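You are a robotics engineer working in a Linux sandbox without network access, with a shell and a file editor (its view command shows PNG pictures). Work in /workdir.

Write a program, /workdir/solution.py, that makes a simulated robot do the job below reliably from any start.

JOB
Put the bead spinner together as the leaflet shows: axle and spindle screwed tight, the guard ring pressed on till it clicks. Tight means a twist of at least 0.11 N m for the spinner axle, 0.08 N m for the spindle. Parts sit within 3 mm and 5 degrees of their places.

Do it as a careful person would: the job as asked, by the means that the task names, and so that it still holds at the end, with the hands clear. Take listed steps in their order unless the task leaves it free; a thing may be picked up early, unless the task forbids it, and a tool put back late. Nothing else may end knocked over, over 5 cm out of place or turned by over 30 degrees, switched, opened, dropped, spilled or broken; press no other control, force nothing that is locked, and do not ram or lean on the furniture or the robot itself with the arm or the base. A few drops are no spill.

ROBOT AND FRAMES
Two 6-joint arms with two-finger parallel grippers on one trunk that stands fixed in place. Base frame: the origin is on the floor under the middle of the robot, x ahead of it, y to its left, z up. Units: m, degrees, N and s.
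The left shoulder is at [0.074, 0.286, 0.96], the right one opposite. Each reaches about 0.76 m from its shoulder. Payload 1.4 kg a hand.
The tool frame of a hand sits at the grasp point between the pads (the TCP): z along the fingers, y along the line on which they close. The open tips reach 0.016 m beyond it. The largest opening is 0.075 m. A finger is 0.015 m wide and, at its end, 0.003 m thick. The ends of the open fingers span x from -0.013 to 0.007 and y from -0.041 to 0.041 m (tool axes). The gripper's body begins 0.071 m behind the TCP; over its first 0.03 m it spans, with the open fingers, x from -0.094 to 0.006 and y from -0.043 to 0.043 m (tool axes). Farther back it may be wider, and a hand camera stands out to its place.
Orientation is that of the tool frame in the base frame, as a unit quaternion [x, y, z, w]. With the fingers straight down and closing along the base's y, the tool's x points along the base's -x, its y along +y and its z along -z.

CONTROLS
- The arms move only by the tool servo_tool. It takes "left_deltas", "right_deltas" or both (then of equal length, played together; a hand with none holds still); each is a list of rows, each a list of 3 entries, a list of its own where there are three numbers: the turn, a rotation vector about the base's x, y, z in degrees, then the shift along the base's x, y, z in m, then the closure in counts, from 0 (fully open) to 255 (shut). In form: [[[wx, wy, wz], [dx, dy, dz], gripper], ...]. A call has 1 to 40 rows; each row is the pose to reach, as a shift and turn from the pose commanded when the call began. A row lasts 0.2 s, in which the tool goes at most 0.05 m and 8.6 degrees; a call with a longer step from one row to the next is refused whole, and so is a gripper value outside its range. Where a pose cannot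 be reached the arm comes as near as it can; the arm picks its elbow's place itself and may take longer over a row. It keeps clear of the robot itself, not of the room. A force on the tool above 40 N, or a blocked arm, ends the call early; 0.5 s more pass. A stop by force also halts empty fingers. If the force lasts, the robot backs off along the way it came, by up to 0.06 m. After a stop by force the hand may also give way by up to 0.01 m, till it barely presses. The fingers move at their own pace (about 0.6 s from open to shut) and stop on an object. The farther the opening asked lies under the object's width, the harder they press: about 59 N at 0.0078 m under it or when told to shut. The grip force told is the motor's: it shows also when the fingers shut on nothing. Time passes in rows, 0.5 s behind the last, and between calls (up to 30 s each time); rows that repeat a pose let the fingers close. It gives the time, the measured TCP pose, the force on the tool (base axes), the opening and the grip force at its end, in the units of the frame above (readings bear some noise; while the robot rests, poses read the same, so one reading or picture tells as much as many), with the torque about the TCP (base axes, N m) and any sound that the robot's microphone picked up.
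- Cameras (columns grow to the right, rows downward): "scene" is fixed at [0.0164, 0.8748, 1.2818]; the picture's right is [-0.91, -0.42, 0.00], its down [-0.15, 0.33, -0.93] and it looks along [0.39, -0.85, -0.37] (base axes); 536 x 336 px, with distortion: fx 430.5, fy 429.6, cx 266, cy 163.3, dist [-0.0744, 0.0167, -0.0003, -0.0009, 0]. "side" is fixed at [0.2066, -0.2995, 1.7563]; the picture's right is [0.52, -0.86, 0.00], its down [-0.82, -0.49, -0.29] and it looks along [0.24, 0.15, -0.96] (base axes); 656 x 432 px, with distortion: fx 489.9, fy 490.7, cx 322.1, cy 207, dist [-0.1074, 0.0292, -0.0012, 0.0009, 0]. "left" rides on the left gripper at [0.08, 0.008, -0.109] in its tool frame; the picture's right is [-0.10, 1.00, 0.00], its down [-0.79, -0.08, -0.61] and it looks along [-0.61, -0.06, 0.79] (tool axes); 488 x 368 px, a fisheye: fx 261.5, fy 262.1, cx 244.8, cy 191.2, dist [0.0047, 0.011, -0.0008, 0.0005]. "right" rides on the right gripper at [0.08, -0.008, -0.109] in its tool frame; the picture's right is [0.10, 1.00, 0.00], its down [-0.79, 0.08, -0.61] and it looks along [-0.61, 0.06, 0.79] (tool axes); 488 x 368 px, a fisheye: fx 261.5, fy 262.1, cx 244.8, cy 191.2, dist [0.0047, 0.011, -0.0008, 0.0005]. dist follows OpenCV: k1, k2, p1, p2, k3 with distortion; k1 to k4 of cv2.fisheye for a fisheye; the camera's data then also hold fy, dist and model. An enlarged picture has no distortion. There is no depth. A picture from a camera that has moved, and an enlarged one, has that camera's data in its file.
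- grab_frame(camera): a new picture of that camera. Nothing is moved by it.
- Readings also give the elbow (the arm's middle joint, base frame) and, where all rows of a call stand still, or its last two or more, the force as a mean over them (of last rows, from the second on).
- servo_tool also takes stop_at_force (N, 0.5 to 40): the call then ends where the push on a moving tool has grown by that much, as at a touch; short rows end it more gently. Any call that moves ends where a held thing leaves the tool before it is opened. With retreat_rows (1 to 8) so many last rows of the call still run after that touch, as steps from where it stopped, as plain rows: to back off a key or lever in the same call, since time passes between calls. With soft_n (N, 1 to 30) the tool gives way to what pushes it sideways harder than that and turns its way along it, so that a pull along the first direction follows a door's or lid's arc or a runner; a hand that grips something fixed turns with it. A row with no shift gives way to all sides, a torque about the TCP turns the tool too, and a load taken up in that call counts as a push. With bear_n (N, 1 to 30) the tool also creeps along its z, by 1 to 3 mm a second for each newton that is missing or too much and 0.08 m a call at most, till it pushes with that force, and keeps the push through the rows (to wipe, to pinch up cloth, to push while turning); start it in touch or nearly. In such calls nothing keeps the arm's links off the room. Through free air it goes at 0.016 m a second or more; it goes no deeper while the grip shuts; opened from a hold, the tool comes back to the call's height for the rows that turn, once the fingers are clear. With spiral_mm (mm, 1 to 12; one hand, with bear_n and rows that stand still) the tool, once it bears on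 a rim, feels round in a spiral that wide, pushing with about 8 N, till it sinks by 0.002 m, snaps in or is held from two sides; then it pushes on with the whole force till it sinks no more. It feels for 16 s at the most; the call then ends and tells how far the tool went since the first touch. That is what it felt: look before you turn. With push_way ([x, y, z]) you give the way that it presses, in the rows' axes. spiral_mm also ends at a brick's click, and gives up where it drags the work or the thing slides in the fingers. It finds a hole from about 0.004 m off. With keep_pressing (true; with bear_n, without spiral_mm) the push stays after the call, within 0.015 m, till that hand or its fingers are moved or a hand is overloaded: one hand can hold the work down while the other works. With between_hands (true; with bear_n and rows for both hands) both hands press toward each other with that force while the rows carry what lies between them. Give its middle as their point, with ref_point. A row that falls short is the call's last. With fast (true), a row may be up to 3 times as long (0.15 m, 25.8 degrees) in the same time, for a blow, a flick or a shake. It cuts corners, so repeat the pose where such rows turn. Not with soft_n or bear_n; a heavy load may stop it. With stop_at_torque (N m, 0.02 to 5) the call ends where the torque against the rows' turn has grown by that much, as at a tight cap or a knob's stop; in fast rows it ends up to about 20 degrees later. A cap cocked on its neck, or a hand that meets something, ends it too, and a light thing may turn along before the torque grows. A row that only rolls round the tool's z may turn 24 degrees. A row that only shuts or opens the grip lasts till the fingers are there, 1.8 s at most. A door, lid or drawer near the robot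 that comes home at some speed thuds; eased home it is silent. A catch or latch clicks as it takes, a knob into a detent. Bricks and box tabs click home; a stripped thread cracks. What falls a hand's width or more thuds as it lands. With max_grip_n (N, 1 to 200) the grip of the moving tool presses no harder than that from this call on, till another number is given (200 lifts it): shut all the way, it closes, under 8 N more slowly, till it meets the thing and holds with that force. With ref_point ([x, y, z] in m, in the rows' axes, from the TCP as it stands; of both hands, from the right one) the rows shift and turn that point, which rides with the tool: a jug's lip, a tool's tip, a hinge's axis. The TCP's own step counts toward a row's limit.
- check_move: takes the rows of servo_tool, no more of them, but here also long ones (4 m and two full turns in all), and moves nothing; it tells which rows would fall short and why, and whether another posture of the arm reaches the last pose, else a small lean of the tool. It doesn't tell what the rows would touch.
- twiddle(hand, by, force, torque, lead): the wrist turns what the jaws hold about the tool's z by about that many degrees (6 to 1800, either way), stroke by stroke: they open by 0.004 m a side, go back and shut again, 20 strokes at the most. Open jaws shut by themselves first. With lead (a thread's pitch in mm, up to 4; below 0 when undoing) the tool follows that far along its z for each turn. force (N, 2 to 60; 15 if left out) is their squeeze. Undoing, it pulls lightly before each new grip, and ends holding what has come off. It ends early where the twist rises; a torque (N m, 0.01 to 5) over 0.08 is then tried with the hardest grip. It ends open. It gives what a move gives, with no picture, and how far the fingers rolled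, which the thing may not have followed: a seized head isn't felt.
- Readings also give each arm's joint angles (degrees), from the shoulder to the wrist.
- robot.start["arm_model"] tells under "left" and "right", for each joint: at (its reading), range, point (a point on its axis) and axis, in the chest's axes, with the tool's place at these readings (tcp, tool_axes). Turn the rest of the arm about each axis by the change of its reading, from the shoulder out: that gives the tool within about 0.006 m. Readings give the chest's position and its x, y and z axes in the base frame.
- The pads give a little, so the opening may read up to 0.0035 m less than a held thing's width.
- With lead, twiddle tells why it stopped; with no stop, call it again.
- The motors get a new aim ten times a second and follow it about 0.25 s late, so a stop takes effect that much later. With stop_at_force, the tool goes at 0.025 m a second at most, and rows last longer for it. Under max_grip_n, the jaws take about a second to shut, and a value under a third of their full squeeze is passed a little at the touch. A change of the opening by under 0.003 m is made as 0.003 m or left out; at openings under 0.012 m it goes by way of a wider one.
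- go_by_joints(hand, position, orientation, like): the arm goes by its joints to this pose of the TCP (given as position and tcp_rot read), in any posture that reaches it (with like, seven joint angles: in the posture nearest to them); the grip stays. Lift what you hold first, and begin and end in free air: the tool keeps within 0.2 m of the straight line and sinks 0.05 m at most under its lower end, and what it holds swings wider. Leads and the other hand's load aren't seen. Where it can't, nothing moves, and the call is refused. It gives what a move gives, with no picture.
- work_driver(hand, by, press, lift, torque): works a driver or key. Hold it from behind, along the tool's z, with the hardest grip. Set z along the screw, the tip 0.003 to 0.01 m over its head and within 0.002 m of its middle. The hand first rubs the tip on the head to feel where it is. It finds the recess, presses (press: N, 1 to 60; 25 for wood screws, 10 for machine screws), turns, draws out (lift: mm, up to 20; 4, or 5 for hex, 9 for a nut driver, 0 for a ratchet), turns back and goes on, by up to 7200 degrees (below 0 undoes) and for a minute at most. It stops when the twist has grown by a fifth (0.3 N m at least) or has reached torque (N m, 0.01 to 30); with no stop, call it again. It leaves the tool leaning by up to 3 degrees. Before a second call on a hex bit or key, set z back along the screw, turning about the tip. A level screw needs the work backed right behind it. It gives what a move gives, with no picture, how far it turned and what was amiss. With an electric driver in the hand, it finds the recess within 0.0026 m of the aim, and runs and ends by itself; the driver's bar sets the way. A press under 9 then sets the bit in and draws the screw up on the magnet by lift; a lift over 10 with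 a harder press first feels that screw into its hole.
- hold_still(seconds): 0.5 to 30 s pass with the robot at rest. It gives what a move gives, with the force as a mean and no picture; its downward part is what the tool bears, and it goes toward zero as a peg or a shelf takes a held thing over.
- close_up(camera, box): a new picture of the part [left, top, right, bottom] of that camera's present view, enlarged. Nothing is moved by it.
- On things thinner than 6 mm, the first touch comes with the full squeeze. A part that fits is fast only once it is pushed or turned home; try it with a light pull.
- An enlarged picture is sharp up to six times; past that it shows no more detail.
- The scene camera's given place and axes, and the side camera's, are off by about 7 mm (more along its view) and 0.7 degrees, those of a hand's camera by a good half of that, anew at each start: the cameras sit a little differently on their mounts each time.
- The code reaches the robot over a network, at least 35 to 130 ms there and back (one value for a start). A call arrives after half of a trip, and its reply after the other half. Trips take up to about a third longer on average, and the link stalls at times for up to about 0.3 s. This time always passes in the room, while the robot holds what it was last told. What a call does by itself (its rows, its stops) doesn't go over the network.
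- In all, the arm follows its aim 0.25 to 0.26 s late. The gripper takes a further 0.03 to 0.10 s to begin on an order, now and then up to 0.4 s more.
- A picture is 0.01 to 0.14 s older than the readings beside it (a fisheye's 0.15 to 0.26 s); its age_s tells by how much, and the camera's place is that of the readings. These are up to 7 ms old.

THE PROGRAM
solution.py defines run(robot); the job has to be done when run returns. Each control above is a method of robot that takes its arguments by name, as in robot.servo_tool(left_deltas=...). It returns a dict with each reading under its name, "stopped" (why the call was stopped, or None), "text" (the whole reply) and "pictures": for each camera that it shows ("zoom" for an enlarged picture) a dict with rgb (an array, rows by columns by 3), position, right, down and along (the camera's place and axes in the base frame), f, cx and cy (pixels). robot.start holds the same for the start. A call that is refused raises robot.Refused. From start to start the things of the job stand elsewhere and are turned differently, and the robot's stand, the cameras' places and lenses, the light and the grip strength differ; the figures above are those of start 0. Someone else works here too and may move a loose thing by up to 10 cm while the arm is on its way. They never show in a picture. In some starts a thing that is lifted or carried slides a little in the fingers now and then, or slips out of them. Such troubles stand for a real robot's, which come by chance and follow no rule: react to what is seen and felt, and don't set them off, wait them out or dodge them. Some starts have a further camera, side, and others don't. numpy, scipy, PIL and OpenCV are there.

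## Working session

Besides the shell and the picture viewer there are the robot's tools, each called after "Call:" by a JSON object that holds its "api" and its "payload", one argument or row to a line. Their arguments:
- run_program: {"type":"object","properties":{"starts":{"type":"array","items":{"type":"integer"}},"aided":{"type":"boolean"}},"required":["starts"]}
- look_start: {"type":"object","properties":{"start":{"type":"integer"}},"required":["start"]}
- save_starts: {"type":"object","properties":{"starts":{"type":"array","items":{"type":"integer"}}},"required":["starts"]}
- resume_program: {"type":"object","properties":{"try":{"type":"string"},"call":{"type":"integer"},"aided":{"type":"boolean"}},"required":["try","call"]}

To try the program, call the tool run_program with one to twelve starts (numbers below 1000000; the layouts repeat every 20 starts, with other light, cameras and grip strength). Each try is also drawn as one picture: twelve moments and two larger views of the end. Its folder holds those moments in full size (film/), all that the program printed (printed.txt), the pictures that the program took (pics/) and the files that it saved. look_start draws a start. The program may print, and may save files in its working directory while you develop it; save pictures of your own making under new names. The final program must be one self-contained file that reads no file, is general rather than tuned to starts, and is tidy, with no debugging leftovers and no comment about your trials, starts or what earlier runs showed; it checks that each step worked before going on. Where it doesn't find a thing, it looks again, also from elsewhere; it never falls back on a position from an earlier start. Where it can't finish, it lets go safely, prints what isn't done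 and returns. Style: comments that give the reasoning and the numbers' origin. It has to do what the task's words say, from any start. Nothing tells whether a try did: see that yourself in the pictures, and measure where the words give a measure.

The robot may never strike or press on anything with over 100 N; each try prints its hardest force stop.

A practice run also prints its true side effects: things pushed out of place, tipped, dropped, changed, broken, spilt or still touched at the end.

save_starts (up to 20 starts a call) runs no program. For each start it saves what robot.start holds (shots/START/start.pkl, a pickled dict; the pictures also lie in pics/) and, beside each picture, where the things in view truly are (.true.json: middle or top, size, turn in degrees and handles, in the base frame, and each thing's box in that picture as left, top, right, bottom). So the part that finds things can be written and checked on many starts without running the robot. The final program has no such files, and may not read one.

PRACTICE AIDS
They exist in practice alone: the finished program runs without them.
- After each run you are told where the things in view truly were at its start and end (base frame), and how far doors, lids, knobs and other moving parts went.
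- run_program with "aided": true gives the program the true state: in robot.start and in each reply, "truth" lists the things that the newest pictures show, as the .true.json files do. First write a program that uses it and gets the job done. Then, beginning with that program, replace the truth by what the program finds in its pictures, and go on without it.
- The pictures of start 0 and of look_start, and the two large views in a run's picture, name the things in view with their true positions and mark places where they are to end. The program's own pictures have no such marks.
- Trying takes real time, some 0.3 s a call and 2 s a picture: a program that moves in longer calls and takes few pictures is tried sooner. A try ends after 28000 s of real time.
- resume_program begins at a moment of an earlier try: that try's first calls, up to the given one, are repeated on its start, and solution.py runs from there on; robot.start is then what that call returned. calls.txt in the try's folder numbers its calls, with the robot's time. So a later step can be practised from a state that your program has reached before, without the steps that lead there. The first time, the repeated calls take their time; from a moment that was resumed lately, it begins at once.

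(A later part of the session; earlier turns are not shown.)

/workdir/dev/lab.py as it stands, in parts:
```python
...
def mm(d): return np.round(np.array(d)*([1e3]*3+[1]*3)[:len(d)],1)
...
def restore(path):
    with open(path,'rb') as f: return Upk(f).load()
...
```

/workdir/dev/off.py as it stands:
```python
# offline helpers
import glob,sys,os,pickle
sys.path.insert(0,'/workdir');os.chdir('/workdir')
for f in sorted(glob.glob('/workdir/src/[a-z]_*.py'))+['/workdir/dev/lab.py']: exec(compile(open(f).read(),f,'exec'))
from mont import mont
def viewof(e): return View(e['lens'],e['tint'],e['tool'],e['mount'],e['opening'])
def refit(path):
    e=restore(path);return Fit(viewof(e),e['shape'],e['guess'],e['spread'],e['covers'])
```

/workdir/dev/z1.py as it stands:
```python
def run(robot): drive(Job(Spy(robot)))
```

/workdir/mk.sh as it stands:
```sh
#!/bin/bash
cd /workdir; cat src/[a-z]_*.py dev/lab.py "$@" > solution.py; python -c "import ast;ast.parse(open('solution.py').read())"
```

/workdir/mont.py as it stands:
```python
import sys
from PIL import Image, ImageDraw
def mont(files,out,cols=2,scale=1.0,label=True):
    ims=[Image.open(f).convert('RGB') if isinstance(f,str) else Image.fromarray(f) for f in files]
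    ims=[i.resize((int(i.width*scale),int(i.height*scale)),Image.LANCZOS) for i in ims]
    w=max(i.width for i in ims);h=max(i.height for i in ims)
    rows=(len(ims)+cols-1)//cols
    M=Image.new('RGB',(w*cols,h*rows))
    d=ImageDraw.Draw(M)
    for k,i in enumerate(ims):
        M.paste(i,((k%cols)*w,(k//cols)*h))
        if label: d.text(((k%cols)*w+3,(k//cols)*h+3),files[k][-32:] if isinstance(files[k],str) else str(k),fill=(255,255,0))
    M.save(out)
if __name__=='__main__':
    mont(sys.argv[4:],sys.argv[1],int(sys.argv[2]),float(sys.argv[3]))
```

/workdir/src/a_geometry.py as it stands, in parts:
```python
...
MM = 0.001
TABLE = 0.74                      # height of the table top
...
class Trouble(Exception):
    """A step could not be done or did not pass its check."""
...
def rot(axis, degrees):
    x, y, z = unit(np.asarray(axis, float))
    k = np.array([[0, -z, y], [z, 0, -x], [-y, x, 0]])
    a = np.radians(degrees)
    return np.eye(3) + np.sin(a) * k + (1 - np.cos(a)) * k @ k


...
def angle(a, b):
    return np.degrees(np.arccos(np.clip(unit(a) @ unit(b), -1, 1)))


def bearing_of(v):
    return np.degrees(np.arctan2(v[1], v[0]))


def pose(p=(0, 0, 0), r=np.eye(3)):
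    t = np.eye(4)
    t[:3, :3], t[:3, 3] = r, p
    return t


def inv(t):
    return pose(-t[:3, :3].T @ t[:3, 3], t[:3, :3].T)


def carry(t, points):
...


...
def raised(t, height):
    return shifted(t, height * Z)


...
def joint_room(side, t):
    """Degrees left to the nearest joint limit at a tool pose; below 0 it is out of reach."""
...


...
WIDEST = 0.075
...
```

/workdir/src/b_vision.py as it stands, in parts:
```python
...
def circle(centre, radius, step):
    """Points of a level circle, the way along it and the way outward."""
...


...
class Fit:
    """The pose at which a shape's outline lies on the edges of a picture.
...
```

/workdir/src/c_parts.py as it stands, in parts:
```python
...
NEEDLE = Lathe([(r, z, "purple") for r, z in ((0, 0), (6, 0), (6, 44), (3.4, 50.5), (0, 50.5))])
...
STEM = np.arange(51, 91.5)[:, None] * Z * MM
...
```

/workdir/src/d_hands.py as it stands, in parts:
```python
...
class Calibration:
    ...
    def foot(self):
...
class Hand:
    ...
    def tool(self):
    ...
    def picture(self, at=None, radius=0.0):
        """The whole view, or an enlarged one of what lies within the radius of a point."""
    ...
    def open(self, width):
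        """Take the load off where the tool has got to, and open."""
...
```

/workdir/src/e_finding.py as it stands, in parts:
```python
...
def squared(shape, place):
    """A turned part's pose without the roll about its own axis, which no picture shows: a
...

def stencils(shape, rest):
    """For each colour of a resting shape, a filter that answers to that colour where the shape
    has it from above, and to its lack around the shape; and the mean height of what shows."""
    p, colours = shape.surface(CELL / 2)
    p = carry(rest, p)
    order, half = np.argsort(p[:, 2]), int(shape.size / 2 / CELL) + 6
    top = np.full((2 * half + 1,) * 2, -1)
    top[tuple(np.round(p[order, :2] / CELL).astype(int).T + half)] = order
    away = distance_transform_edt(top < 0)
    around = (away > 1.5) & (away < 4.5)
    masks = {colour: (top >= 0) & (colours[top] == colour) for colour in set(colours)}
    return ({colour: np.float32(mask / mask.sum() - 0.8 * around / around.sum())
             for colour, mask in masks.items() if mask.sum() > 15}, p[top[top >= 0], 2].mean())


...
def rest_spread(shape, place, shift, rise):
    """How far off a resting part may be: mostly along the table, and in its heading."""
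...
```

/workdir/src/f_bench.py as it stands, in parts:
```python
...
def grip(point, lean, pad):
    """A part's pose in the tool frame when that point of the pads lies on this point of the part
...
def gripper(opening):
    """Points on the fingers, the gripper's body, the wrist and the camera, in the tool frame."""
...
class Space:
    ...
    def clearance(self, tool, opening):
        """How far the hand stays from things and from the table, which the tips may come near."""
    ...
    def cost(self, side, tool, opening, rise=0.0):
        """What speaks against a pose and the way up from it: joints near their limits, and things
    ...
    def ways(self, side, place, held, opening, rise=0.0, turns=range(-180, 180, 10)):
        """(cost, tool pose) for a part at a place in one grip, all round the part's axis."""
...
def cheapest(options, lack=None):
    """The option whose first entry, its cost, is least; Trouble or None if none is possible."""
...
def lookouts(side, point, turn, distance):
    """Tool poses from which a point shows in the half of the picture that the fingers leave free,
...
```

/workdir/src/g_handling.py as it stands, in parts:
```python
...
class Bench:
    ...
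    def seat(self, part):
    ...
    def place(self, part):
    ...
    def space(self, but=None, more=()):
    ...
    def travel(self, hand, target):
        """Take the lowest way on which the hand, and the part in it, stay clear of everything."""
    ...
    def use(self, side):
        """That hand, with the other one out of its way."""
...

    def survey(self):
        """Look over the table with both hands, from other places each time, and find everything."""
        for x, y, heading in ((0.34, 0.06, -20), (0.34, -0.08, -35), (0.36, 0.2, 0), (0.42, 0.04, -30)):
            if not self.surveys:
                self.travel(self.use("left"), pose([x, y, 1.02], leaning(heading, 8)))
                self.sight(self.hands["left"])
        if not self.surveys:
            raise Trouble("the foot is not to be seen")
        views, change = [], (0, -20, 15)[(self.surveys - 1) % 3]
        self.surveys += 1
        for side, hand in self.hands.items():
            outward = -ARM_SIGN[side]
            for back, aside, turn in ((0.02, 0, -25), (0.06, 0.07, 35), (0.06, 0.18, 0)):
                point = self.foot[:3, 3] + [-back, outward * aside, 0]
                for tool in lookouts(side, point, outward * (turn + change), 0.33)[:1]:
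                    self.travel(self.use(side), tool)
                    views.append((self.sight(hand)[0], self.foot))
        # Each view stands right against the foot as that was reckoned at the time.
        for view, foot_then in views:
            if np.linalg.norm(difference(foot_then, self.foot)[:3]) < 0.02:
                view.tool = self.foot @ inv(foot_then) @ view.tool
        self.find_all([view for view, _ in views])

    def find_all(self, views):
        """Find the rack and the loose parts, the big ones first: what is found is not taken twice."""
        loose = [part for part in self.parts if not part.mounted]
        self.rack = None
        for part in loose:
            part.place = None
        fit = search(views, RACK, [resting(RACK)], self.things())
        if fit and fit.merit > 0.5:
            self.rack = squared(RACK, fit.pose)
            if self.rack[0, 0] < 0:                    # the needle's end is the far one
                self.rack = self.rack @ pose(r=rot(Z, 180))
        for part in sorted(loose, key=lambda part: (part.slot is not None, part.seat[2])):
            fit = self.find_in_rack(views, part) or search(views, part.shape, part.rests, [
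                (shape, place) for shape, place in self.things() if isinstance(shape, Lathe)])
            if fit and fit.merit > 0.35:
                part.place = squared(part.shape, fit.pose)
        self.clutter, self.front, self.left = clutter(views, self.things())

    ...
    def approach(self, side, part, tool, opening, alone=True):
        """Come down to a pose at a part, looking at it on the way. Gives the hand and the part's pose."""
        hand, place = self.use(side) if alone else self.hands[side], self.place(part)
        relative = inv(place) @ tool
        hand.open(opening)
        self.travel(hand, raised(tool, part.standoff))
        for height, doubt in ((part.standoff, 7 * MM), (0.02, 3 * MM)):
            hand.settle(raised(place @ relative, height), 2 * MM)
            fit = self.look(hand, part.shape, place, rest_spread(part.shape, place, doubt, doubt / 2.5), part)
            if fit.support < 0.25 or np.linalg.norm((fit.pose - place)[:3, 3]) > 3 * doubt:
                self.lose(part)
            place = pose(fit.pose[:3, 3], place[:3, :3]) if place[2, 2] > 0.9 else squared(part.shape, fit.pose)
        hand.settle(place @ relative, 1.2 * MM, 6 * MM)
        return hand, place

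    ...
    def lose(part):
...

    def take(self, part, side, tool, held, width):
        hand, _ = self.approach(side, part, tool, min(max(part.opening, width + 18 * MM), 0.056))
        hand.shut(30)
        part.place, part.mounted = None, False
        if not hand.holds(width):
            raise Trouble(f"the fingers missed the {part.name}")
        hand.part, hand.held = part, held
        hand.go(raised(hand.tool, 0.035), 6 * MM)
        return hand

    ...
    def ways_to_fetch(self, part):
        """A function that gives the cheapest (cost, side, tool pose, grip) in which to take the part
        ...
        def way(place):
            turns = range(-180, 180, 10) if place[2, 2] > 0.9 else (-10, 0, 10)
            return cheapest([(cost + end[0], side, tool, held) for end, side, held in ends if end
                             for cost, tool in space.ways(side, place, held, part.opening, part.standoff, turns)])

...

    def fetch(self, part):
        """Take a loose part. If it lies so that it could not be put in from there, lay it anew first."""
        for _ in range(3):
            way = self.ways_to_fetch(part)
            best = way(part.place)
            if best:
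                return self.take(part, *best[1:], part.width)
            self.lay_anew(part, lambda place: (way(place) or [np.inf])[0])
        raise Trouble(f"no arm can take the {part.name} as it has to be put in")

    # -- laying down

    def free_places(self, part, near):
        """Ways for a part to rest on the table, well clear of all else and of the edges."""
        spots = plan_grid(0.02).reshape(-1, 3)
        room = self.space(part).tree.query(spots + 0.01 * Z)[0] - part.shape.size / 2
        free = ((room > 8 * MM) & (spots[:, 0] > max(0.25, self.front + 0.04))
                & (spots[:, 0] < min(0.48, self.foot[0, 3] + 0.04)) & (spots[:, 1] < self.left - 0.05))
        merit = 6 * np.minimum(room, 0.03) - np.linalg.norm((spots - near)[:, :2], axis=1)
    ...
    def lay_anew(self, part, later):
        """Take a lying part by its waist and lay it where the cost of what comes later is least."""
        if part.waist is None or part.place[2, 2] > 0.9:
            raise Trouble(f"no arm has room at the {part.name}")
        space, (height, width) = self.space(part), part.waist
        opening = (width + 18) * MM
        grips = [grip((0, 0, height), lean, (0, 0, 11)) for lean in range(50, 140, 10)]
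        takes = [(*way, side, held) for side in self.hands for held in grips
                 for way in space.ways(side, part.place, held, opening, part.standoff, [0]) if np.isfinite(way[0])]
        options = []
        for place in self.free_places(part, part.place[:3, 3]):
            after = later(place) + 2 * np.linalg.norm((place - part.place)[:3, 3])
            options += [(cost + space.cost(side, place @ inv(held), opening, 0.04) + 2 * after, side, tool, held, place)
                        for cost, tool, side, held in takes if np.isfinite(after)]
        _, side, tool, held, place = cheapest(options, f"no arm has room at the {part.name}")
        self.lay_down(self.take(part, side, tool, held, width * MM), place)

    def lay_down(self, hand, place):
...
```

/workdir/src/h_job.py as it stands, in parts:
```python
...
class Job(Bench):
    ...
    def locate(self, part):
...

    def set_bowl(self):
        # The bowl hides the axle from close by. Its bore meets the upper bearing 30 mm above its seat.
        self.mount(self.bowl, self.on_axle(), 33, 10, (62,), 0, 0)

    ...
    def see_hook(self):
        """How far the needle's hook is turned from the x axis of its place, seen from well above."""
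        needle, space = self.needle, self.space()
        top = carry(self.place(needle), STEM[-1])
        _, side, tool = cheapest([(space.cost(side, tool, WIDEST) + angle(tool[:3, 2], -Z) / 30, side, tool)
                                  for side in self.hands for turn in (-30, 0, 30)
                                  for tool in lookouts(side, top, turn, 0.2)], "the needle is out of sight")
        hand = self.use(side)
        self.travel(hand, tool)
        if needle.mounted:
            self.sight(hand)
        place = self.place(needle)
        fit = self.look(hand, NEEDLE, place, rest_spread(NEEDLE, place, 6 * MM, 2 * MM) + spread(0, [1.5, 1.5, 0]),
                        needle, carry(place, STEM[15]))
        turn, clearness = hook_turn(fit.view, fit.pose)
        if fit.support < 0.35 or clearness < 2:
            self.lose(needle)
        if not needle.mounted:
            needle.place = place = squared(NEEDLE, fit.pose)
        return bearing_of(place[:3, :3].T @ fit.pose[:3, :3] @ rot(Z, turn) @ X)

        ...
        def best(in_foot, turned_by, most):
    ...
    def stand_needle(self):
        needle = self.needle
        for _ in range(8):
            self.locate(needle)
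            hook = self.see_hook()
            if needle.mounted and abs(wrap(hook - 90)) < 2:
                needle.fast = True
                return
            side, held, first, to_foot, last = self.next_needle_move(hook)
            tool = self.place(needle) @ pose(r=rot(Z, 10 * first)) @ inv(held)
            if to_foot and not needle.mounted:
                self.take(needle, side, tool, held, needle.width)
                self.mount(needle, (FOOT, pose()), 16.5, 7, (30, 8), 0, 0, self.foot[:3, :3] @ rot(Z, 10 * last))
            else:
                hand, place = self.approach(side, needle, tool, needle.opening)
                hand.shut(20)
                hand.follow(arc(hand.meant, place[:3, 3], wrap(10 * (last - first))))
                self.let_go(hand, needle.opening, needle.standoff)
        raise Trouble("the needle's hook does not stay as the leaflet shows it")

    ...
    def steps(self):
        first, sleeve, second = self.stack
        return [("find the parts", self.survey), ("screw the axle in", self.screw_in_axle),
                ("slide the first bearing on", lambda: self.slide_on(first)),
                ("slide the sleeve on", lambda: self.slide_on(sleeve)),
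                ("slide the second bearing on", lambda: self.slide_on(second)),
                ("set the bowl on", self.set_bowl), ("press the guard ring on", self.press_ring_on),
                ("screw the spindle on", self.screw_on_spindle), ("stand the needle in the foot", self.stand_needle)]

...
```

```bash
cd /workdir; cat > dev/t11.py <<'E'
exec(open('/workdir/dev/off.py').read())
def hd(tool): return '%d/%d'%(bearing_of(-tool[:3,0]+tool[:3,2]),angle(tool[:3,2],-Z))
for s in sys.argv[1:]:
    j=restore('v/job%s.pkl'%s)
    for p in (j.axle,j.spindle):
        if p is j.spindle:
            for q in j.parts[:6]: q.mounted=True
        sp=j.space(p);seat=raised(j.seat(p),.005);o=[]
        for side in j.hands:
            held=p.grips[0]
            w=sp.ways(side,seat,held,p.opening,.08);ok=[(round(c,1),hd(t)) for c,t in w if np.isfinite(c)]
            t=p.place@inv(held)
            o.append('%s put %d %s take %s room %d clr %.1f'%(side[0],len(ok),min(ok) if ok else '',hd(t),joint_room(side,t),sp.clearance(t,p.opening)*1e3))
        print(s,p.name,mm(p.place[:3,3]),*o)
E
python dev/t11.py 0 1 2 3 4 5 6 7 8 9
```

```text
0 axle [ 566.5 -391.7  758.1] l put 9 (np.float64(0.1), '-19/63') take 91/40 room -90 clr -10.7 r put 14 (np.float64(0.1), '-19/63') take 91/40 room 22 clr -10.7
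0 spindle [ 397.2 -187.8  752.8] l put 12 (np.float64(0.0), '-19/69') take 85/26 room -12 clr 3.5 r put 14 (np.float64(0.0), '-19/69') take 85/26 room 22 clr 3.5
1 axle [371.2  -8.8 755.3] l put 7 (np.float64(0.1), '-16/63') take 31/41 room -90 clr -15.5 r put 14 (np.float64(0.1), '-16/63') take 31/41 room -90 clr -15.5
1 spindle [334.6 -66.2 756.7] l put 14 (np.float64(0.0), '-16/69') take -33/26 room -90 clr 1.2 r put 15 (np.float64(0.0), '-6/69') take -33/26 room 26 clr 1.2
2 axle [ 301.6 -271.4  752.2] l put 8 (np.float64(0.1), '-12/63') take -5/27 room -90 clr 3.8 r put 13 (np.float64(0.2), '-12/63') take -5/27 room 23 clr 3.8
2 spindle [214.2 -60.1 751.2] l put 15 (np.float64(0.0), '-12/69') take 30/27 room 44 clr 1.2 r put 16 (np.float64(0.0), '7/69') take 30/27 room 15 clr 1.2
3 axle [ 317.8 -154.1  752.6] l put 10 (np.float64(0.1), '-15/63') take -153/25 room -90 clr 1.6 r put 12 (np.float64(0.1), '-15/63') take -153/25 room -90 clr 1.6
3 spindle [ 347.9 -357.3  753.6] l put 13 (np.float64(0.0), '-15/69') take -50/27 room -90 clr 3.7 r put 15 (np.float64(0.0), '-15/69') take -50/27 room 18 clr 3.7
4 axle [ 466.9 -316.1  751.5] l put 6 (np.float64(0.1), '-13/63') take -31/26 room -90 clr 1.1 r put 9 (np.float64(0.1), '-13/63') take -31/26 room -90 clr 1.1
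4 spindle [ 424.6 -311.7  753.5] l put 12 (np.float64(0.0), '-13/69') take 162/26 room -90 clr 3.8 r put 14 (np.float64(0.0), '-13/69') take 162/26 room -37 clr 3.8
5 axle [ 402.5 -214.5  751.5] l put 5 (np.float64(0.2), '-50/63') take 52/26 room -90 clr 1.4 r put 10 (np.float64(0.1), '19/63') take 52/26 room 5 clr 1.4
5 spindle [ 366.6 -156.4  754.7] l put 13 (np.float64(0.0), '-10/69') take 174/26 room 2 clr 0.5 r put 15 (np.float64(0.0), '-10/69') take 174/26 room -9 clr 0.5
6 axle [ 285.5 -193.3  755.8] l put 4 (np.float64(0.1), '-37/63') take -76/41 room -90 clr -14.1 r put 12 (np.float64(0.2), '-37/63') take -76/41 room 49 clr -14.1
6 spindle [ 460.8 -377.9  753.7] l put 15 (np.float64(0.0), '-17/69') take -167/26 room -90 clr 4.1 r put 15 (np.float64(0.0), '-7/69') take -167/26 room -27 clr 4.1
7 axle [ 375.5 -172.2  750. ] l put 8 (np.float64(0.1), '-36/63') take 116/24 room -53 clr 0.9 r put 4 (np.float64(0.1), '23/63') take 116/24 room 50 clr 0.9
7 spindle [377.7  92.2 753.8] l put 15 (np.float64(0.0), '-16/69') take -125/26 room 40 clr 2.4 r put 11 (np.float64(0.0), '-6/69') take -125/26 room -57 clr 2.4
8 axle [ 489.6 -194.1  756.7] l put 5 (np.float64(0.2), '15/63') take -56/39 room -90 clr -10.4 r put 4 (np.float64(0.1), '25/63') take -56/39 room -90 clr -10.4
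8 spindle [430.7  21.2 755.1] l put 14 (np.float64(0.0), '-14/69') take 106/26 room -11 clr 5.8 r put 12 (np.float64(0.0), '-4/69') take 106/26 room -90 clr 5.8
9 axle [ 396.4 -149.9  749.6] l put 6 (np.float64(0.1), '-10/63') take -55/25 room -90 clr 3.7 r put 4 (np.float64(0.1), '-10/63') take -55/25 room 32 clr 3.7
9 spindle [370.4  27.8 755. ] l put 15 (np.float64(0.0), '-10/69') take -64/26 room -90 clr 0.5 r put 13 (np.float64(0.0), '0/69') take -64/26 room 29 clr 0.5
```

```bash
cd /workdir; python - <<'E'
p='/workdir/src/e_finding.py';s=open(p).read()
s=s.replace('''def stencils(shape, rest):''','''def at_rest(shape, rest, place):
    """A resting pose, moved to lie under this pose and turned to its heading."""
    heading = bearing_of(place[:3, 2]) if rest[2, 2] < 0.9 else 0
    return pose(carry(place, shape.middle) * [1, 1, 0], rot(Z, heading)) @ rest


def settled(shape, rests, place):
    """The nearest pose in which a turned part can really rest."""
    ends = np.array([[0, 0, 0], shape.height * Z])
    return min((at_rest(shape, rest, place) for rest in rests),
               key=lambda rest: np.abs(carry(rest, ends) - carry(place, ends)).sum())


def stencils(shape, rest):''')
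open(p,'w').write(s)
p='/workdir/src/g_handling.py';s=open(p).read()
s=s.replace('''            if fit and fit.merit > 0.35:
                part.place = squared(part.shape, fit.pose)
''','''            if fit and fit.merit > 0.35:
                part.place = settled(part.shape, part.rests, fit.pose)
''')
s=s.replace('''            self.lose(part)
        part.place = squared(part.shape, fit.pose)
''','''            self.lose(part)
        part.place = settled(part.shape, part.rests, fit.pose)
''')
s=s.replace('''    def survey(self):''','''    def hand_over(self, point):
        """Bring a hand's camera over a point, as steeply as there is room for, and give that hand."""
        space = self.space()
        _, side, tool = cheapest([(space.cost(side, tool, WIDEST) + angle(tool[:3, 2], -Z) / 30, side, tool)
                                  for side in self.hands for turn in (-30, 0, 30)
                                  for tool in lookouts(side, point, turn, 0.22)], "no camera gets near enough")
        self.travel(self.use(side), tool)
        return self.hands[side]

    def inspect(self, part):
        """See from close by just how a part lies."""
        shape, middle = part.shape, carry(part.place, part.shape.middle)
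        hand = self.hand_over(middle)
        view = hand.picture(middle, shape.size)
        places = [at_rest(shape, rest, part.place) for rest in part.rests if rest[2, 2] < 0.9]
        fit = max((Fit(view, shape, place, rest_spread(shape, place, 7 * MM, 2 * MM)) for place in places),
                  key=lambda fit: fit.support)
        if fit.support < 0.35:
            self.lose(part)
        part.place = settled(shape, part.rests, fit.pose)

    def survey(self):''')
s=s.replace('''        for _ in range(3):
            way = self.ways_to_fetch(part)
''','''        if part.place[2, 2] < 0.9:
            self.inspect(part)
        for _ in range(3):
            way = self.ways_to_fetch(part)
''')
open(p,'w').write(s)
p='/workdir/src/h_job.py';s=open(p).read()
a=s.index('        needle, space = self.needle, self.space()\n');b=s.index('        if needle.mounted:\n            self.sight')
s=s[:a]+'''        needle = self.needle
        hand = self.hand_over(carry(self.place(needle), STEM[-1]))
'''+s[b:]
s=s.replace("needle.place = place = squared(NEEDLE, fit.pose)","needle.place = place = settled(NEEDLE, needle.rests, fit.pose)")
open(p,'w').write(s)
E
cat > dev/t11.py <<'E'
exec(open('/workdir/dev/off.py').read())
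def hd(tool): return '%d/%d'%(bearing_of(-tool[:3,0]+tool[:3,2]),angle(tool[:3,2],-Z))
for s in sys.argv[1:]:
    j=restore('v/job%s.pkl'%s)
    for p in j.parts:
        p.place=settled(p.shape,p.rests if p is not j.axle or s=='6' else p.rests[:1],p.place)
    for p in (j.axle,j.spindle):
        if p is j.spindle:
            for q in j.parts[:6]: q.mounted=True
        t0=time.time();way=j.ways_to_fetch(p);b=way(p.place);o=''
        if not b:
            j.take=lambda part,side,tool,held,w:(side,tool,held)
            def ld(h,place):
                global o
                o='RELAY %s %s -> %s at %s hd %d'%(h[0],hd(h[1]),hd(place@inv(h[2])),mm(carry(place,p.shape.middle))[:2],bearing_of(place[:3,2]));p.place=place
            j.lay_down=ld;P=p.place
            try: j.lay_anew(p,lambda place:(way(place) or [np.inf])[0]);b=way(p.place)
            except Trouble as e: o=str(e)
            p.place=P
        print(s,p.name,mm(carry(p.place,p.shape.middle))[:2],int(bearing_of(p.place[:3,2])),o,'NONE' if b is None else '%s %.1f %s'%(b[1][0],b[0],hd(b[2])),'%.0fs'%(time.time()-t0))
E
(python dev/t11.py 0 1 2 3 4 >v/a.txt & python dev/t11.py 5 6 7 8 9 >v/b.txt; wait); cat v/a.txt v/b.txt
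```

```text
0 axle [ 565.7 -365.6] 91 no arm has room at the axle NONE 1s
0 spindle [ 400.1 -152.2] 85  r 1.4 85/21 0s
1 axle [393.3   4.9] 31  l 2.0 8/24 0s
1 spindle [364.6 -85.7] -33  r 1.4 -33/21 0s
2 axle [ 328.5 -274.1] -5  r 1.8 -32/27 0s
2 spindle [244.9 -41.9] 30 no arm has room at the spindle NONE 1s
3 axle [ 293.5 -165.9] -153 RELAY left -153/0 -> -74/0 at [ 310. -100.] hd -74 r 1.0 -74/26 2s
3 spindle [ 370.4 -385.1] -50 RELAY right -50/13 -> -104/13 at [ 310. -420.] hd -104 r 1.4 -104/21 1s
4 axle [ 490.  -330.1] -31 RELAY right -31/0 -> -119/0 at [ 410. -380.] hd -119 r 1.0 -119/26 1s
4 spindle [ 390.4 -301.3] 162 no arm has room at the spindle NONE 1s
5 axle [ 419.1 -193.2] 52 RELAY right 52/0 -> 89/0 at [ 410. -200.] hd 89 r 1.1 89/26 1s
5 spindle [ 331.  -152.7] 174 no arm has room at the spindle NONE 1s
6 axle [ 291.4 -218.7] -76 RELAY right -76/5 -> 44/10 at [ 290. -200.] hd 44 r 1.3 44/23 2s
6 spindle [ 425.8 -385.5] -167 no arm has room at the spindle NONE 1s
7 axle [ 363.3 -148.2] 116  r 1.8 93/24 0s
7 spindle [357.1  63.1] -125  l 1.4 -125/21 0s
8 axle [ 504.2 -215.9] -56 RELAY right -56/0 -> 89/0 at [ 470. -280.] hd 89 r 1.0 89/26 1s
8 spindle [420.7  55.6] 106 RELAY right 106/13 -> 59/13 at [430.  20.] hd 59 l 1.4 59/21 1s
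9 axle [ 411.8 -172. ] -55 RELAY right -55/0 -> 119/0 at [ 370. -220.] hd 119 r 1.0 119/26 1s
9 spindle [385.9  -4.4] -64 RELAY left -64/3 -> 59/3 at [370.  80.] hd 59 l 1.3 59/21 1s
```

```bash
cd /workdir; python - <<'E'
p='/workdir/src/g_handling.py';s=open(p).read()
s=s.replace('''        opening = (width + 18) * MM
        grips = [grip((0, 0, height), lean, (0, 0, 11)) for lean in range(50, 140, 10)]
        takes = [(*way, side, held) for side in self.hands for held in grips
                 for way in space.ways(side, part.place, held, opening, part.standoff, [0]) if np.isfinite(way[0])]
''','''        opening = (width + 14) * MM
        grips = [pose(r=rot(Z, roll)) @ grip((0, 0, height), lean, (0, 0, 12))
                 for lean in range(50, 140, 10) for roll in (0, 180)]
        takes = [(*way, side, held) for side in self.hands for held in grips
                 for way in [cheapest(space.ways(side, part.place, held, opening, part.standoff, ACROSS))] if way]
''')
s=s.replace("if place[2, 2] > 0.9 else (-10, 0, 10)","if place[2, 2] > 0.9 else ACROSS")
s=s.replace("self.lay_down(self.take(part, side, tool, held, width * MM), place)","self.lay_down(self.take(part, side, tool, held, width * MM, opening), place)")
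s=s.replace('''    def take(self, part, side, tool, held, width):
        hand, _ = self.approach(side, part, tool, min(max(part.opening, width + 18 * MM), 0.056))
''','''    def take(self, part, side, tool, held, width, opening):
        hand, _ = self.approach(side, part, tool, opening)
''')
s=s.replace("return self.take(part, *best[1:], part.width)","return self.take(part, *best[1:], part.width, part.opening)")
open(p,'w').write(s)
p='/workdir/src/h_job.py';s=open(p).read()
s=s.replace("self.take(needle, side, tool, held, needle.width)","self.take(needle, side, tool, held, needle.width, needle.opening)")
open(p,'w').write(s)
p='/workdir/src/f_bench.py';s=open(p).read()
s+='''ACROSS = range(-30, 40, 10)       # how far the fingers may be tipped across a lying part
'''
open(p,'w').write(s)
E
sed -i 's/held,w:(side/held,w,o:(side/' dev/t11.py
(python dev/t11.py 0 1 2 3 4 >v/a.txt & python dev/t11.py 5 6 7 8 9 >v/b.txt; wait); cat v/a.txt v/b.txt
```

```text
0 axle [ 565.7 -365.6] 91 RELAY right 72/20 -> -119/0 at [ 410. -400.] hd -119 r 1.0 -119/26 1s
0 spindle [ 400.1 -152.2] 85  r 1.4 85/21 0s
1 axle [393.3   4.9] 31  l 2.0 8/24 0s
1 spindle [364.6 -85.7] -33  r 1.4 -33/21 0s
2 axle [ 328.5 -274.1] -5  r 1.8 -32/27 0s
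2 spindle [244.9 -41.9] 30 no arm has room at the spindle NONE 2s
3 axle [ 293.5 -165.9] -153 RELAY right 26/0 -> -60/0 at [ 310. -160.] hd 119 r 1.0 119/26 3s
3 spindle [ 370.4 -385.1] -50 RELAY right -50/13 -> -104/13 at [ 310. -420.] hd -104 r 1.4 -104/21 2s
4 axle [ 490.  -330.1] -31 RELAY right -31/10 -> -104/10 at [ 410. -380.] hd -104 r 0.9 -104/26 2s
4 spindle [ 390.4 -301.3] 162 RELAY right -17/3 -> 75/3 at [ 410. -400.] hd -104 r 1.3 -104/21 2s
5 axle [ 419.1 -193.2] 52 RELAY right 52/0 -> 89/0 at [ 410. -200.] hd 89 r 1.1 89/26 2s
5 spindle [ 331.  -152.7] 174 RELAY right -5/3 -> -60/3 at [ 370. -160.] hd 119 r 1.3 119/21 2s
6 axle [ 291.4 -218.7] -76 RELAY right 103/5 -> 60/10 at [ 290. -360.] hd -119 r 1.1 -119/26 2s
6 spindle [ 425.8 -385.5] -167 RELAY right 12/17 -> 60/17 at [ 290. -400.] hd -119 r 1.4 -119/21 2s
7 axle [ 363.3 -148.2] 116  r 1.8 93/24 0s
7 spindle [357.1  63.1] -125  l 1.4 -125/21 0s
8 axle [ 504.2 -215.9] -56 RELAY right -56/0 -> 89/0 at [ 470. -280.] hd 89 r 1.0 89/26 2s
8 spindle [420.7  55.6] 106 RELAY left -73/3 -> -30/3 at [390.  60.] hd 149 r 1.4 149/21 2s
9 axle [ 411.8 -172. ] -55 RELAY right -55/0 -> 119/0 at [ 370. -220.] hd 119 r 1.0 119/26 2s
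9 spindle [385.9  -4.4] -64 RELAY left -64/3 -> 59/3 at [370.  80.] hd 59 l 1.3 59/21 2s
```

```bash
cd /workdir; cat > dev/t12.py <<'E'
exec(open('/workdir/dev/off.py').read())
def hd(tool): return '%d/%d'%(bearing_of(-tool[:3,0]+tool[:3,2]),angle(tool[:3,2],-Z))
j=restore('v/job2.pkl');p=j.spindle;p.place=settled(p.shape,p.rests,p.place);sp=j.space(p);print(j.front,j.left)
for side in j.hands:
  for roll in(0,180):
    for lean in(70,90,110,130):
        t=p.place@inv(pose(r=rot(Z,roll))@grip((0,0,36),lean,(0,0,12)));P=carry(t,gripper(.028));d,i=sp.tree.query(P);k=d.argmin()
        print(side,roll,lean,hd(t),int(joint_room(side,t)),int(joint_room(side,raised(t,.055))),'%.1f'%(sp.clearance(t,.028)*1e3),mm(sp.tree.data[i[k]]),mm(gripper(.028)[k]))
E
python dev/t12.py; python tr.py | grep -E "spindle|axle|guard" | awk '{print}' | sort -k3 | cut -c1-60 | grep -E "\[0\.2" | head -30
```

```text
0.21600000000000005 0.2580000000000008
left 0 70 30/27 44 36 1.0 [360.2 -17.3 760.5] [-94.5 -37.7 -47.4]
left 0 90 30/7 35 35 8.1 [313.3 -35.8 760.5] [-48.2 -27.9 -27.9]
left 0 110 30/13 26 26 0.8 [167.5 -75.3 840. ] [ 61.  11. -94.]
left 0 130 30/33 15 15 1.2 [160.  -67.4 832.5] [  28.   22. -104.]
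left 180 70 -149/27 23 23 6.0 [175.  -35.7 840. ] [-94.5 -37.7 -47.4]
left 180 90 -149/7 33 33 1.0 [175.  -99.1 825. ] [-97.   14.  -52.2]
left 180 110 -149/13 42 37 1.4 [175.  -67.4 787.5] [-63.3 -14.  -42.5]
left 180 130 -149/33 38 30 0.9 [160.  -51.5 765. ] [-57.4 -35.2 -42.5]
right 0 70 30/27 18 10 1.0 [360.2 -17.3 760.5] [-94.5 -37.7 -47.4]
right 0 90 30/7 45 35 8.1 [313.3 -35.8 760.5] [-48.2 -27.9 -27.9]
right 0 110 30/13 49 52 0.8 [167.5 -75.3 840. ] [ 61.  11. -94.]
right 0 130 30/33 28 32 1.2 [160.  -67.4 832.5] [  28.   22. -104.]
right 180 70 -149/27 -43 -43 6.0 [175.  -35.7 840. ] [-94.5 -37.7 -47.4]
right 180 90 -149/7 -36 -36 1.0 [175.  -99.1 825. ] [-97.   14.  -52.2]
right 180 110 -149/13 -30 -30 1.4 [175.  -67.4 787.5] [-63.3 -14.  -42.5]
right 180 130 -149/33 -27 -27 0.9 [160.  -51.5 765. ] [-57.4 -35.2 -42.5]
    spindle [0.237, -0.042, 0.75] [0.024, 0.024, 0.072] 90.0
    spindle [0.292, -0.095, 0.75] [0.024, 0.024, 0.072] 106.
    spindle [0.296, -0.159, 0.75] [0.024, 0.024, 0.072] -178
    spinner axle [0.256, -0.023, 0.753] [0.026, 0.026, 0.054
    guard ring [0.262, 0.081, 0.752] [0.107, 0.107, 0.024] 1
    guard ring [0.268, -0.085, 0.752] [0.107, 0.107, 0.024] 
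    spinner axle [0.277, -0.007, 0.753] [0.026, 0.026, 0.054
    spinner axle [0.283, -0.22, 0.75] [0.026, 0.026, 0.054] 
    guard ring [0.287, 0.155, 0.752] [0.107, 0.107, 0.024] 9
    spinner axle [0.291, -0.169, 0.753] [0.026, 0.026, 0.054
    guard ring [0.291, 0.118, 0.752] [0.107, 0.107, 0.024] 8
```

```bash
cd /workdir; cat > dev/t12.py <<'E'
exec(open('/workdir/dev/off.py').read())
def hd(tool): return '%d/%d'%(bearing_of(-tool[:3,0]+tool[:3,2]),angle(tool[:3,2],-Z))
j=restore('v/job2.pkl');p=j.spindle;p.place=settled(p.shape,p.rests,p.place)
for q in j.parts[:6]: q.mounted=True
way=j.ways_to_fetch(p);F=j.free_places(p,p.place[:3,3]);print(mm(j.foot[:3,3]),len(F))
for f in F:
    w=way(f)
    if w: print(mm(carry(f,p.shape.middle))[:2],int(bearing_of(f[:3,2])),w[1],round(w[0],1),end=' | ')
P=j.space(p).tree.data
im=np.zeros((330,550,3),np.uint8);ij=lambda p:(np.int32((.46-p[...,1])/.002),np.int32((.78-p[...,0])/.002))
for q in P[np.argsort(P[:,2])]:
    a,i=ij(q);im[max(0,i-1):i+2,max(0,a-1):a+2]=cv2.applyColorMap(np.uint8([[max(0,min(255,(q[2]-TABLE)*2200+30))]]),cv2.COLORMAP_JET)[0,0][::-1]
for f in F: cv2.circle(im,tuple(map(int,ij(carry(f,p.shape.middle)))),4,(255,255,255))
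mont([im],'v/a.png',1,1.5)
E
python dev/t12.py
```

```text
[374.  -35.8 740. ] 120
[ 270. -120.] 104 right 1.4 | [ 270. -120.] -44 right 1.4 | [ 270. -120.] -29 right 1.4 | [270. 100.] 0 left 1.4 | [270. 100.] 14 left 1.4 | [270. 100.] 29 left 1.4 | [270. 100.] 44 left 1.4 | [270. 100.] 59 left 1.4 | [270. 100.] 74 left 1.5 | [270. 100.] 89 left 2.0 | [270. 100.] -104 left 1.4 | [270. -60.] 104 right 1.4 | [270. -60.] -74 right 1.6 | [270. -60.] -59 right 1.4 | [330. 120.] 0 left 1.5 | [330. 120.] 14 left 1.4 | [330. 120.] 29 left 1.4 | [330. 120.] 44 left 1.4 | [330. 120.] 59 left 1.4 | [330. 120.] 74 left 1.4 | [330. 120.] 89 left 1.6 | [330. 120.] 149 right 1.5 | [330. 120.] 180 right 2.0 | [330. 120.] -164 left 2.2 | [330. 120.] -149 left 1.5 | [330. 120.] -134 left 1.4 | [330. 120.] -14 left 1.6 | [270. 160.] 0 left 1.4 | [270. 160.] 14 left 1.4 | [270. 160.] 29 left 1.4 | [270. 160.] 44 left 1.4 | [270. 160.] 59 left 1.4 | [270. 160.] 74 left 1.4 | [270. 160.] 89 left 1.5 | [270. 160.] 104 left 2.0 | [270. 160.] -104 left 1.4 | [270. 160.] -89 left 1.4 | [270. 160.] -59 left 1.4 | [270. 160.] -29 left 1.4 | [270. 160.] -14 left 1.4 | 
```

View /workdir/v/a.png

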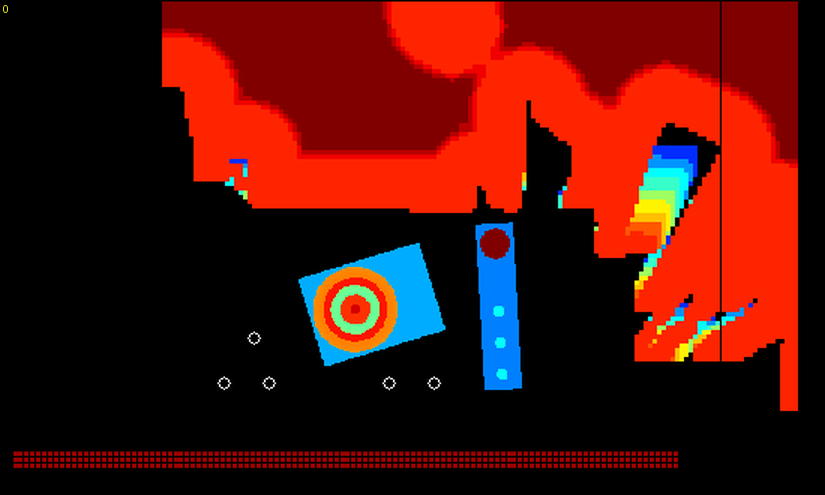

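```bash
cd /workdir; cat > dev/t12.py <<'E'
exec(open('/workdir/dev/off.py').read())
j=restore('v/job2.pkl');p=j.spindle;p.place=settled(p.shape,p.rests,p.place)
for q in j.parts[:6]: q.mounted=True
sp=j.space(p)
for lean in(80,90,100):
    held=grip((0,0,36),lean,(0,0,12));print(lean,[(round(c,1),round(sp.clearance(t,.0276)*1e3,1)) for c,t in sp.ways('left',p.place,held,.0276,.055,ACROSS)])
    t=p.place@inv(held);P=carry(t,gripper(.028));d,i=sp.tree.query(P);k=d.argmin();print(mm(sp.tree.data[i[k]]),mm(gripper(.028)[k]))
E
python dev/t12.py
```

```text
80 [(inf, np.float64(-0.6)), (inf, np.float64(1.7)), (inf, np.float64(0.3)), (inf, np.float64(1.0)), (inf, np.float64(0.8)), (inf, np.float64(1.7)), (inf, np.float64(-0.6))]
[317.2 -14.6 804.4] [-56.6 -14.  -62. ]
90 [(inf, np.float64(0.2)), (inf, np.float64(2.5)), (inf, np.float64(0.2)), (inf, np.float64(0.3)), (inf, np.float64(0.6)), (inf, np.float64(2.5)), (inf, np.float64(0.2))]
[316.8 -15.7 805.3] [-68.1 -14.  -52.2]
100 [(inf, np.float64(0.7)), (inf, np.float64(3.0)), (inf, np.float64(0.7)), (inf, np.float64(0.5)), (inf, np.float64(0.9)), (inf, np.float64(3.0)), (inf, np.float64(0.7))]
[313.9 -17.7 807.9] [-75.  -14.  -42.5]
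```

```bash
cd /workdir; python - <<'E'
p='/workdir/src/g_handling.py';s=open(p).read()
a=s.index('    def fetch(self, part):');b=s.index('    # -- laying down')
s=s[:a]+'''    def lay_ready(self, part, way):
        """See to it that there is a way to fetch a loose part, by laying it anew if need be."""
        if part.place[2, 2] < 0.9:
            self.inspect(part)
        for _ in range(3):
            if way(part.place):
                return
            self.lay_anew(part, lambda place: (way(place) or [np.inf])[0])
        raise Trouble(f"no arm can take the {part.name} as it has to be put in")

    def fetch(self, part):
        way = self.ways_to_fetch(part)
        self.lay_ready(part, way)
        return self.take(part, *way(part.place)[1:], part.width, part.opening)

'''+s[b:]
open(p,'w').write(s)
p='/workdir/src/h_job.py';s=open(p).read()
s=s.replace('''    def set_bowl(self):
''','''    def lay_spindle_ready(self):
        """Bowl and ring may leave no room to turn the spindle round, so that is done before."""
        self.locate(self.spindle)
        self.bowl.mounted = self.ring.mounted = True
        way = self.ways_to_fetch(self.spindle)
        self.bowl.mounted = self.ring.mounted = False
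        if not way(self.spindle.place):
            self.lay_ready(self.spindle, way)

    def set_bowl(self):
''')
s=s.replace('''                ("set the bowl on", self.set_bowl), (''','''                ("lay the spindle ready", self.lay_spindle_ready),
                ("set the bowl on", self.set_bowl), (''')
open(p,'w').write(s)
E
./mk.sh dev/z1.py
```

```text
(no output)
```

Call:
{"api": "run_program", "payload": {
  "starts": [10,3,0,7],
  "aided": true
}}

```text
start 10: the program ran to its end; ended at 684 s after 413 calls; force stops 0; side effects: none; picture: runs/035_start10/film.png
truly, at the start (base frame, m): spinner foot middle [0.464, -0.097, 0.75], turned -87.0 degrees; ball bearing middle [0.388, -0.274, 0.768], turned 91.0 degrees; ball bearing middle [0.304, -0.276, 0.768], turned 91.0 degrees; spacer sleeve middle [0.346, -0.275, 0.773], turned 91.0 degrees; spinner bowl middle [0.459, 0.086, 0.77], turned 88.0 degrees; beading needle middle [0.476, -0.275, 0.796], turned 111.0 degrees; spinner axle middle [0.335, -0.083, 0.753], turned -11.0 degrees; guard ring middle [0.331, 0.064, 0.752], turned -84.0 degrees; spindle middle [0.296, -0.159, 0.75], turned -178.0 degrees; peg block middle [0.394, -0.274, 0.755], turned -89.0 degrees; brake cheek middle [0.358, -0.465, 0.774], turned -93.0 degrees; plain cheek middle [0.428, -0.465, 0.771], turned -86.0 degrees; coil bridge middle [0.503, -0.425, 0.779], turned 3.0 degrees; leaflet middle [0.64, -0.075, 0.873], turned -90.0 degrees; brake cheek middle [0.358, -0.545, 0.774], turned -87.0 degrees; plain cheek middle [0.428, -0.545, 0.771], turned -94.0 degrees
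truly, at the end (base frame, m): spinner foot middle [0.458, -0.099, 0.75], turned -94.0 degrees; ball bearing middle [0.46, -0.076, 0.8], turned 179.0 degrees; ball bearing middle [0.46, -0.076, 0.778], turned -163.0 degrees; spacer sleeve middle [0.46, -0.076, 0.789], turned 137.0 degrees; spinner bowl middle [0.46, -0.077, 0.803], turned 84.0 degrees; beading needle middle [0.476, -0.275, 0.796], turned 111.0 degrees; spinner axle middle [0.46, -0.077, 0.779], turned 167.0 degrees; guard ring middle [0.46, -0.076, 0.815], turned -114.0 degrees; spindle middle [0.316, -0.183, 0.75], turned 177.0 degrees; brake cheek middle [0.358, -0.465, 0.774], turned -93.0 degrees; brake cheek middle [0.358, -0.545, 0.774], turned -87.0 degrees; plain cheek middle [0.428, -0.465, 0.771], turned -86.0 degrees; peg block middle [0.394, -0.274, 0.755], turned -89.0 degrees; plain cheek middle [0.428, -0.545, 0.771], turned -94.0 degrees; coil bridge middle [0.503, -0.425, 0.779], turned 3.0 degrees; seed bead dish middle [0.333, -0.67, 0.753], turned 90.0 degrees
Trouble: stopped in row 2 (left hand): the arm was blocked; the commanded pose is now the measured one
Trouble: the place for the first bearing is not to be seen
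Trouble: the guard ring did not click
Trouble: the guard ring did not click
Trouble: the guard ring did not click
Trouble: the guard ring did not click
Trouble: the guard ring did not click
Trouble: stopped in row 3 (left hand): the arm was blocked (hand on something outside); the commanded pose is now the measured one
FAILED press the guard ring on

start 3: the program ran to its end; ended at 806 s after 462 calls; force stops 0; side effects: none; picture: runs/035_start3/film.png
truly, at the start (base frame, m): spinner foot middle [0.446, -0.145, 0.75], turned -85.0 degrees; ball bearing middle [0.412, -0.28, 0.768], turned 90.0 degrees; ball bearing middle [0.328, -0.28, 0.768], turned 90.0 degrees; spacer sleeve middle [0.37, -0.28, 0.773], turned 90.0 degrees; spinner bowl middle [0.483, 0.038, 0.77], turned 89.0 degrees; beading needle middle [0.499, -0.282, 0.796], turned 110.0 degrees; spinner axle middle [0.291, -0.169, 0.753], turned -137.0 degrees; guard ring middle [0.339, 0.061, 0.752], turned 100.0 degrees; spindle middle [0.367, -0.385, 0.75], turned -109.0 degrees; brake cheek middle [0.358, -0.515, 0.774], turned -93.0 degrees; peg block middle [0.418, -0.28, 0.755], turned -90.0 degrees; plain cheek middle [0.428, -0.515, 0.771], turned -86.0 degrees; coil bridge middle [0.503, -0.475, 0.779], turned 3.0 degrees; brake cheek middle [0.358, -0.595, 0.774], turned -87.0 degrees; plain cheek middle [0.428, -0.595, 0.771], turned -94.0 degrees; coil bridge middle [0.503, -0.585, 0.779], turned -3.0 degrees
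truly, at the end (base frame, m): spinner foot middle [0.441, -0.136, 0.75], turned -93.0 degrees; ball bearing middle [0.442, -0.113, 0.8], turned -93.0 degrees; ball bearing middle [0.442, -0.113, 0.778], turned 27.0 degrees; spacer sleeve middle [0.442, -0.113, 0.789], turned 50.0 degrees; spinner bowl middle [0.442, -0.114, 0.803], turned 86.0 degrees; beading needle middle [0.498, -0.283, 0.796], turned 110.0 degrees; spinner axle middle [0.442, -0.113, 0.779], turned 170.0 degrees; guard ring middle [0.442, -0.114, 0.814], turned 60.0 degrees; spindle middle [0.312, -0.419, 0.75], turned -164.0 degrees; brake cheek middle [0.358, -0.515, 0.774], turned -93.0 degrees; brake cheek middle [0.358, -0.595, 0.774], turned -87.0 degrees; plain cheek middle [0.428, -0.515, 0.771], turned -86.0 degrees; peg block middle [0.416, -0.28, 0.755], turned -90.0 degrees; plain cheek middle [0.428, -0.595, 0.771], turned -94.0 degrees; coil bridge middle [0.503, -0.475, 0.779], turned 3.0 degrees; coil bridge middle [0.503, -0.585, 0.779], turned -3.0 degrees
Trouble: the hand has no room to put the axle in
Trouble: the hand has no room to put the axle in
Trouble: stopped in row 6 (left hand): the arm was blocked; the commanded pose is now the measured one
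Trouble: stopped in row 6 (left hand): the arm was blocked; the commanded pose is now the measured one
Trouble: stopped in row 2 (left hand): the arm was blocked (hand on something outside); the commanded pose is now the measured one
Trouble: the guard ring is not where it should be
Trouble: the guard ring did not click
Trouble: stopped in row 3 (left hand): the arm was blocked (hand on something outside); the commanded pose is now the measured one
Trouble: the guard ring did not click
Trouble: the guard ring did not click
Trouble: the guard ring did not click
FAILED press the guard ring on

start 0: the program ran to its end; ended at 356 s after 186 calls; force stops 0; side effects: none; picture: runs/035_start0/film.png
truly, at the start (base frame, m): spinner foot middle [0.55, -0.082, 0.75], turned -90.0 degrees; ball bearing middle [0.482, -0.247, 0.768], turned 85.0 degrees; ball bearing middle [0.398, -0.24, 0.768], turned 85.0 degrees; spacer sleeve middle [0.44, -0.244, 0.773], turned 85.0 degrees; spinner bowl middle [0.546, 0.103, 0.77], turned 86.0 degrees; beading needle middle [0.569, -0.257, 0.796], turned 105.0 degrees; spinner axle middle [0.556, -0.364, 0.753], turned 120.0 degrees; guard ring middle [0.397, 0.102, 0.752], turned 81.0 degrees; spindle middle [0.393, -0.148, 0.75], turned 144.0 degrees; brake cheek middle [0.458, -0.545, 0.774], turned -87.0 degrees; seed bead dish middle [0.433, -0.67, 0.753], turned 90.0 degrees; brake cheek middle [0.458, -0.465, 0.774], turned -93.0 degrees; plain cheek middle [0.528, -0.545, 0.771], turned -94.0 degrees; plain cheek middle [0.528, -0.465, 0.771], turned -86.0 degrees; warp spool middle [0.433, -0.87, 0.758], turned 90.0 degrees; coil bridge middle [0.603, -0.535, 0.779], turned -3.0 degrees
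truly, at the end (base frame, m): spinner foot middle [0.55, -0.082, 0.75], turned -90.0 degrees; ball bearing middle [0.482, -0.247, 0.768], turned 85.0 degrees; ball bearing middle [0.398, -0.24, 0.768], turned 85.0 degrees; spacer sleeve middle [0.44, -0.244, 0.773], turned 85.0 degrees; spinner bowl middle [0.546, 0.103, 0.77], turned 86.0 degrees; beading needle middle [0.569, -0.257, 0.796], turned 105.0 degrees; spinner axle middle [0.443, -0.119, 0.75], turned 16.0 degrees; guard ring middle [0.397, 0.102, 0.752], turned 81.0 degrees; spindle middle [0.393, -0.148, 0.75], turned 144.0 degrees; brake cheek middle [0.458, -0.465, 0.774], turned -93.0 degrees; brake cheek middle [0.458, -0.545, 0.774], turned -87.0 degrees; plain cheek middle [0.528, -0.465, 0.771], turned -86.0 degrees; peg block middle [0.488, -0.248, 0.755], turned -95.0 degrees; plain cheek middle [0.528, -0.545, 0.771], turned -94.0 degrees; seed bead dish middle [0.433, -0.67, 0.753], turned 90.0 degrees; coil bridge middle [0.603, -0.425, 0.779], turned 3.0 degrees
Trouble: the hand has no room to put the axle in
Trouble: the hand has no room to put the axle in
Trouble: the axle is not where it should be
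Trouble: the fingers missed the axle
Trouble: the hand has no room to put the axle in
Trouble: the hand has no room to put the axle in
Trouble: the hand has no room to put the axle in
FAILED screw the axle in

start 7: the program ran to its end; ended at 700 s after 429 calls; force stops 0; side effects: none; picture: runs/035_start7/film.png
truly, at the start (base frame, m): spinner foot middle [0.512, 0.093, 0.75], turned 95.0 degrees; ball bearing middle [0.437, -0.064, 0.768], turned 84.0 degrees; ball bearing middle [0.354, -0.054, 0.768], turned 84.0 degrees; spacer sleeve middle [0.395, -0.059, 0.773], turned 84.0 degrees; spinner bowl middle [0.518, 0.249, 0.77], turned 91.0 degrees; beading needle middle [0.524, -0.076, 0.796], turned 104.0 degrees; spinner axle middle [0.373, -0.147, 0.753], turned 137.0 degrees; guard ring middle [0.372, 0.268, 0.752], turned -113.0 degrees; spindle middle [0.365, 0.063, 0.75], turned 177.0 degrees; brake cheek middle [0.408, -0.395, 0.774], turned -87.0 degrees; seed bead dish middle [0.383, -0.52, 0.753], turned 90.0 degrees; brake cheek middle [0.408, -0.315, 0.774], turned -93.0 degrees; plain cheek middle [0.478, -0.395, 0.771], turned -94.0 degrees; plain cheek middle [0.478, -0.315, 0.771], turned -86.0 degrees; peg block middle [0.443, -0.064, 0.755], turned -96.0 degrees; coil bridge middle [0.553, -0.385, 0.779], turned -3.0 degrees
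truly, at the end (base frame, m): spinner foot middle [0.512, 0.099, 0.75], turned 94.0 degrees; ball bearing middle [0.437, -0.064, 0.768], turned 84.0 degrees; ball bearing middle [0.354, -0.054, 0.768], turned 84.0 degrees; spacer sleeve middle [0.395, -0.059, 0.773], turned 84.0 degrees; spinner bowl middle [0.518, 0.249, 0.77], turned 91.0 degrees; beading needle middle [0.524, -0.076, 0.796], turned 104.0 degrees; spinner axle middle [0.514, 0.076, 0.779], turned -166.0 degrees; guard ring middle [0.372, 0.268, 0.752], turned -113.0 degrees; spindle middle [0.365, 0.063, 0.75], turned 177.0 degrees; brake cheek middle [0.408, -0.395, 0.774], turned -87.0 degrees; brake cheek middle [0.408, -0.315, 0.774], turned -93.0 degrees; seed bead dish middle [0.383, -0.52, 0.753], turned 90.0 degrees; plain cheek middle [0.478, -0.395, 0.771], turned -94.0 degrees; plain cheek middle [0.478, -0.315, 0.771], turned -86.0 degrees; coil bridge middle [0.553, -0.385, 0.779], turned -3.0 degrees; coil bridge middle [0.553, -0.276, 0.779], turned 3.0 degrees
Trouble: the axle does not go in
Trouble: the axle does not go in
Trouble: the hand has no room to put the axle in
Trouble: the hand has no room to put the axle in
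Trouble: the axle is not where it should be
Trouble: stopped in row 6 (left hand): the arm was blocked; the commanded pose is now the measured one
Trouble: stopped in row 6 (left hand): the arm was blocked; the commanded pose is now the measured one
FAILED screw the axle in
```

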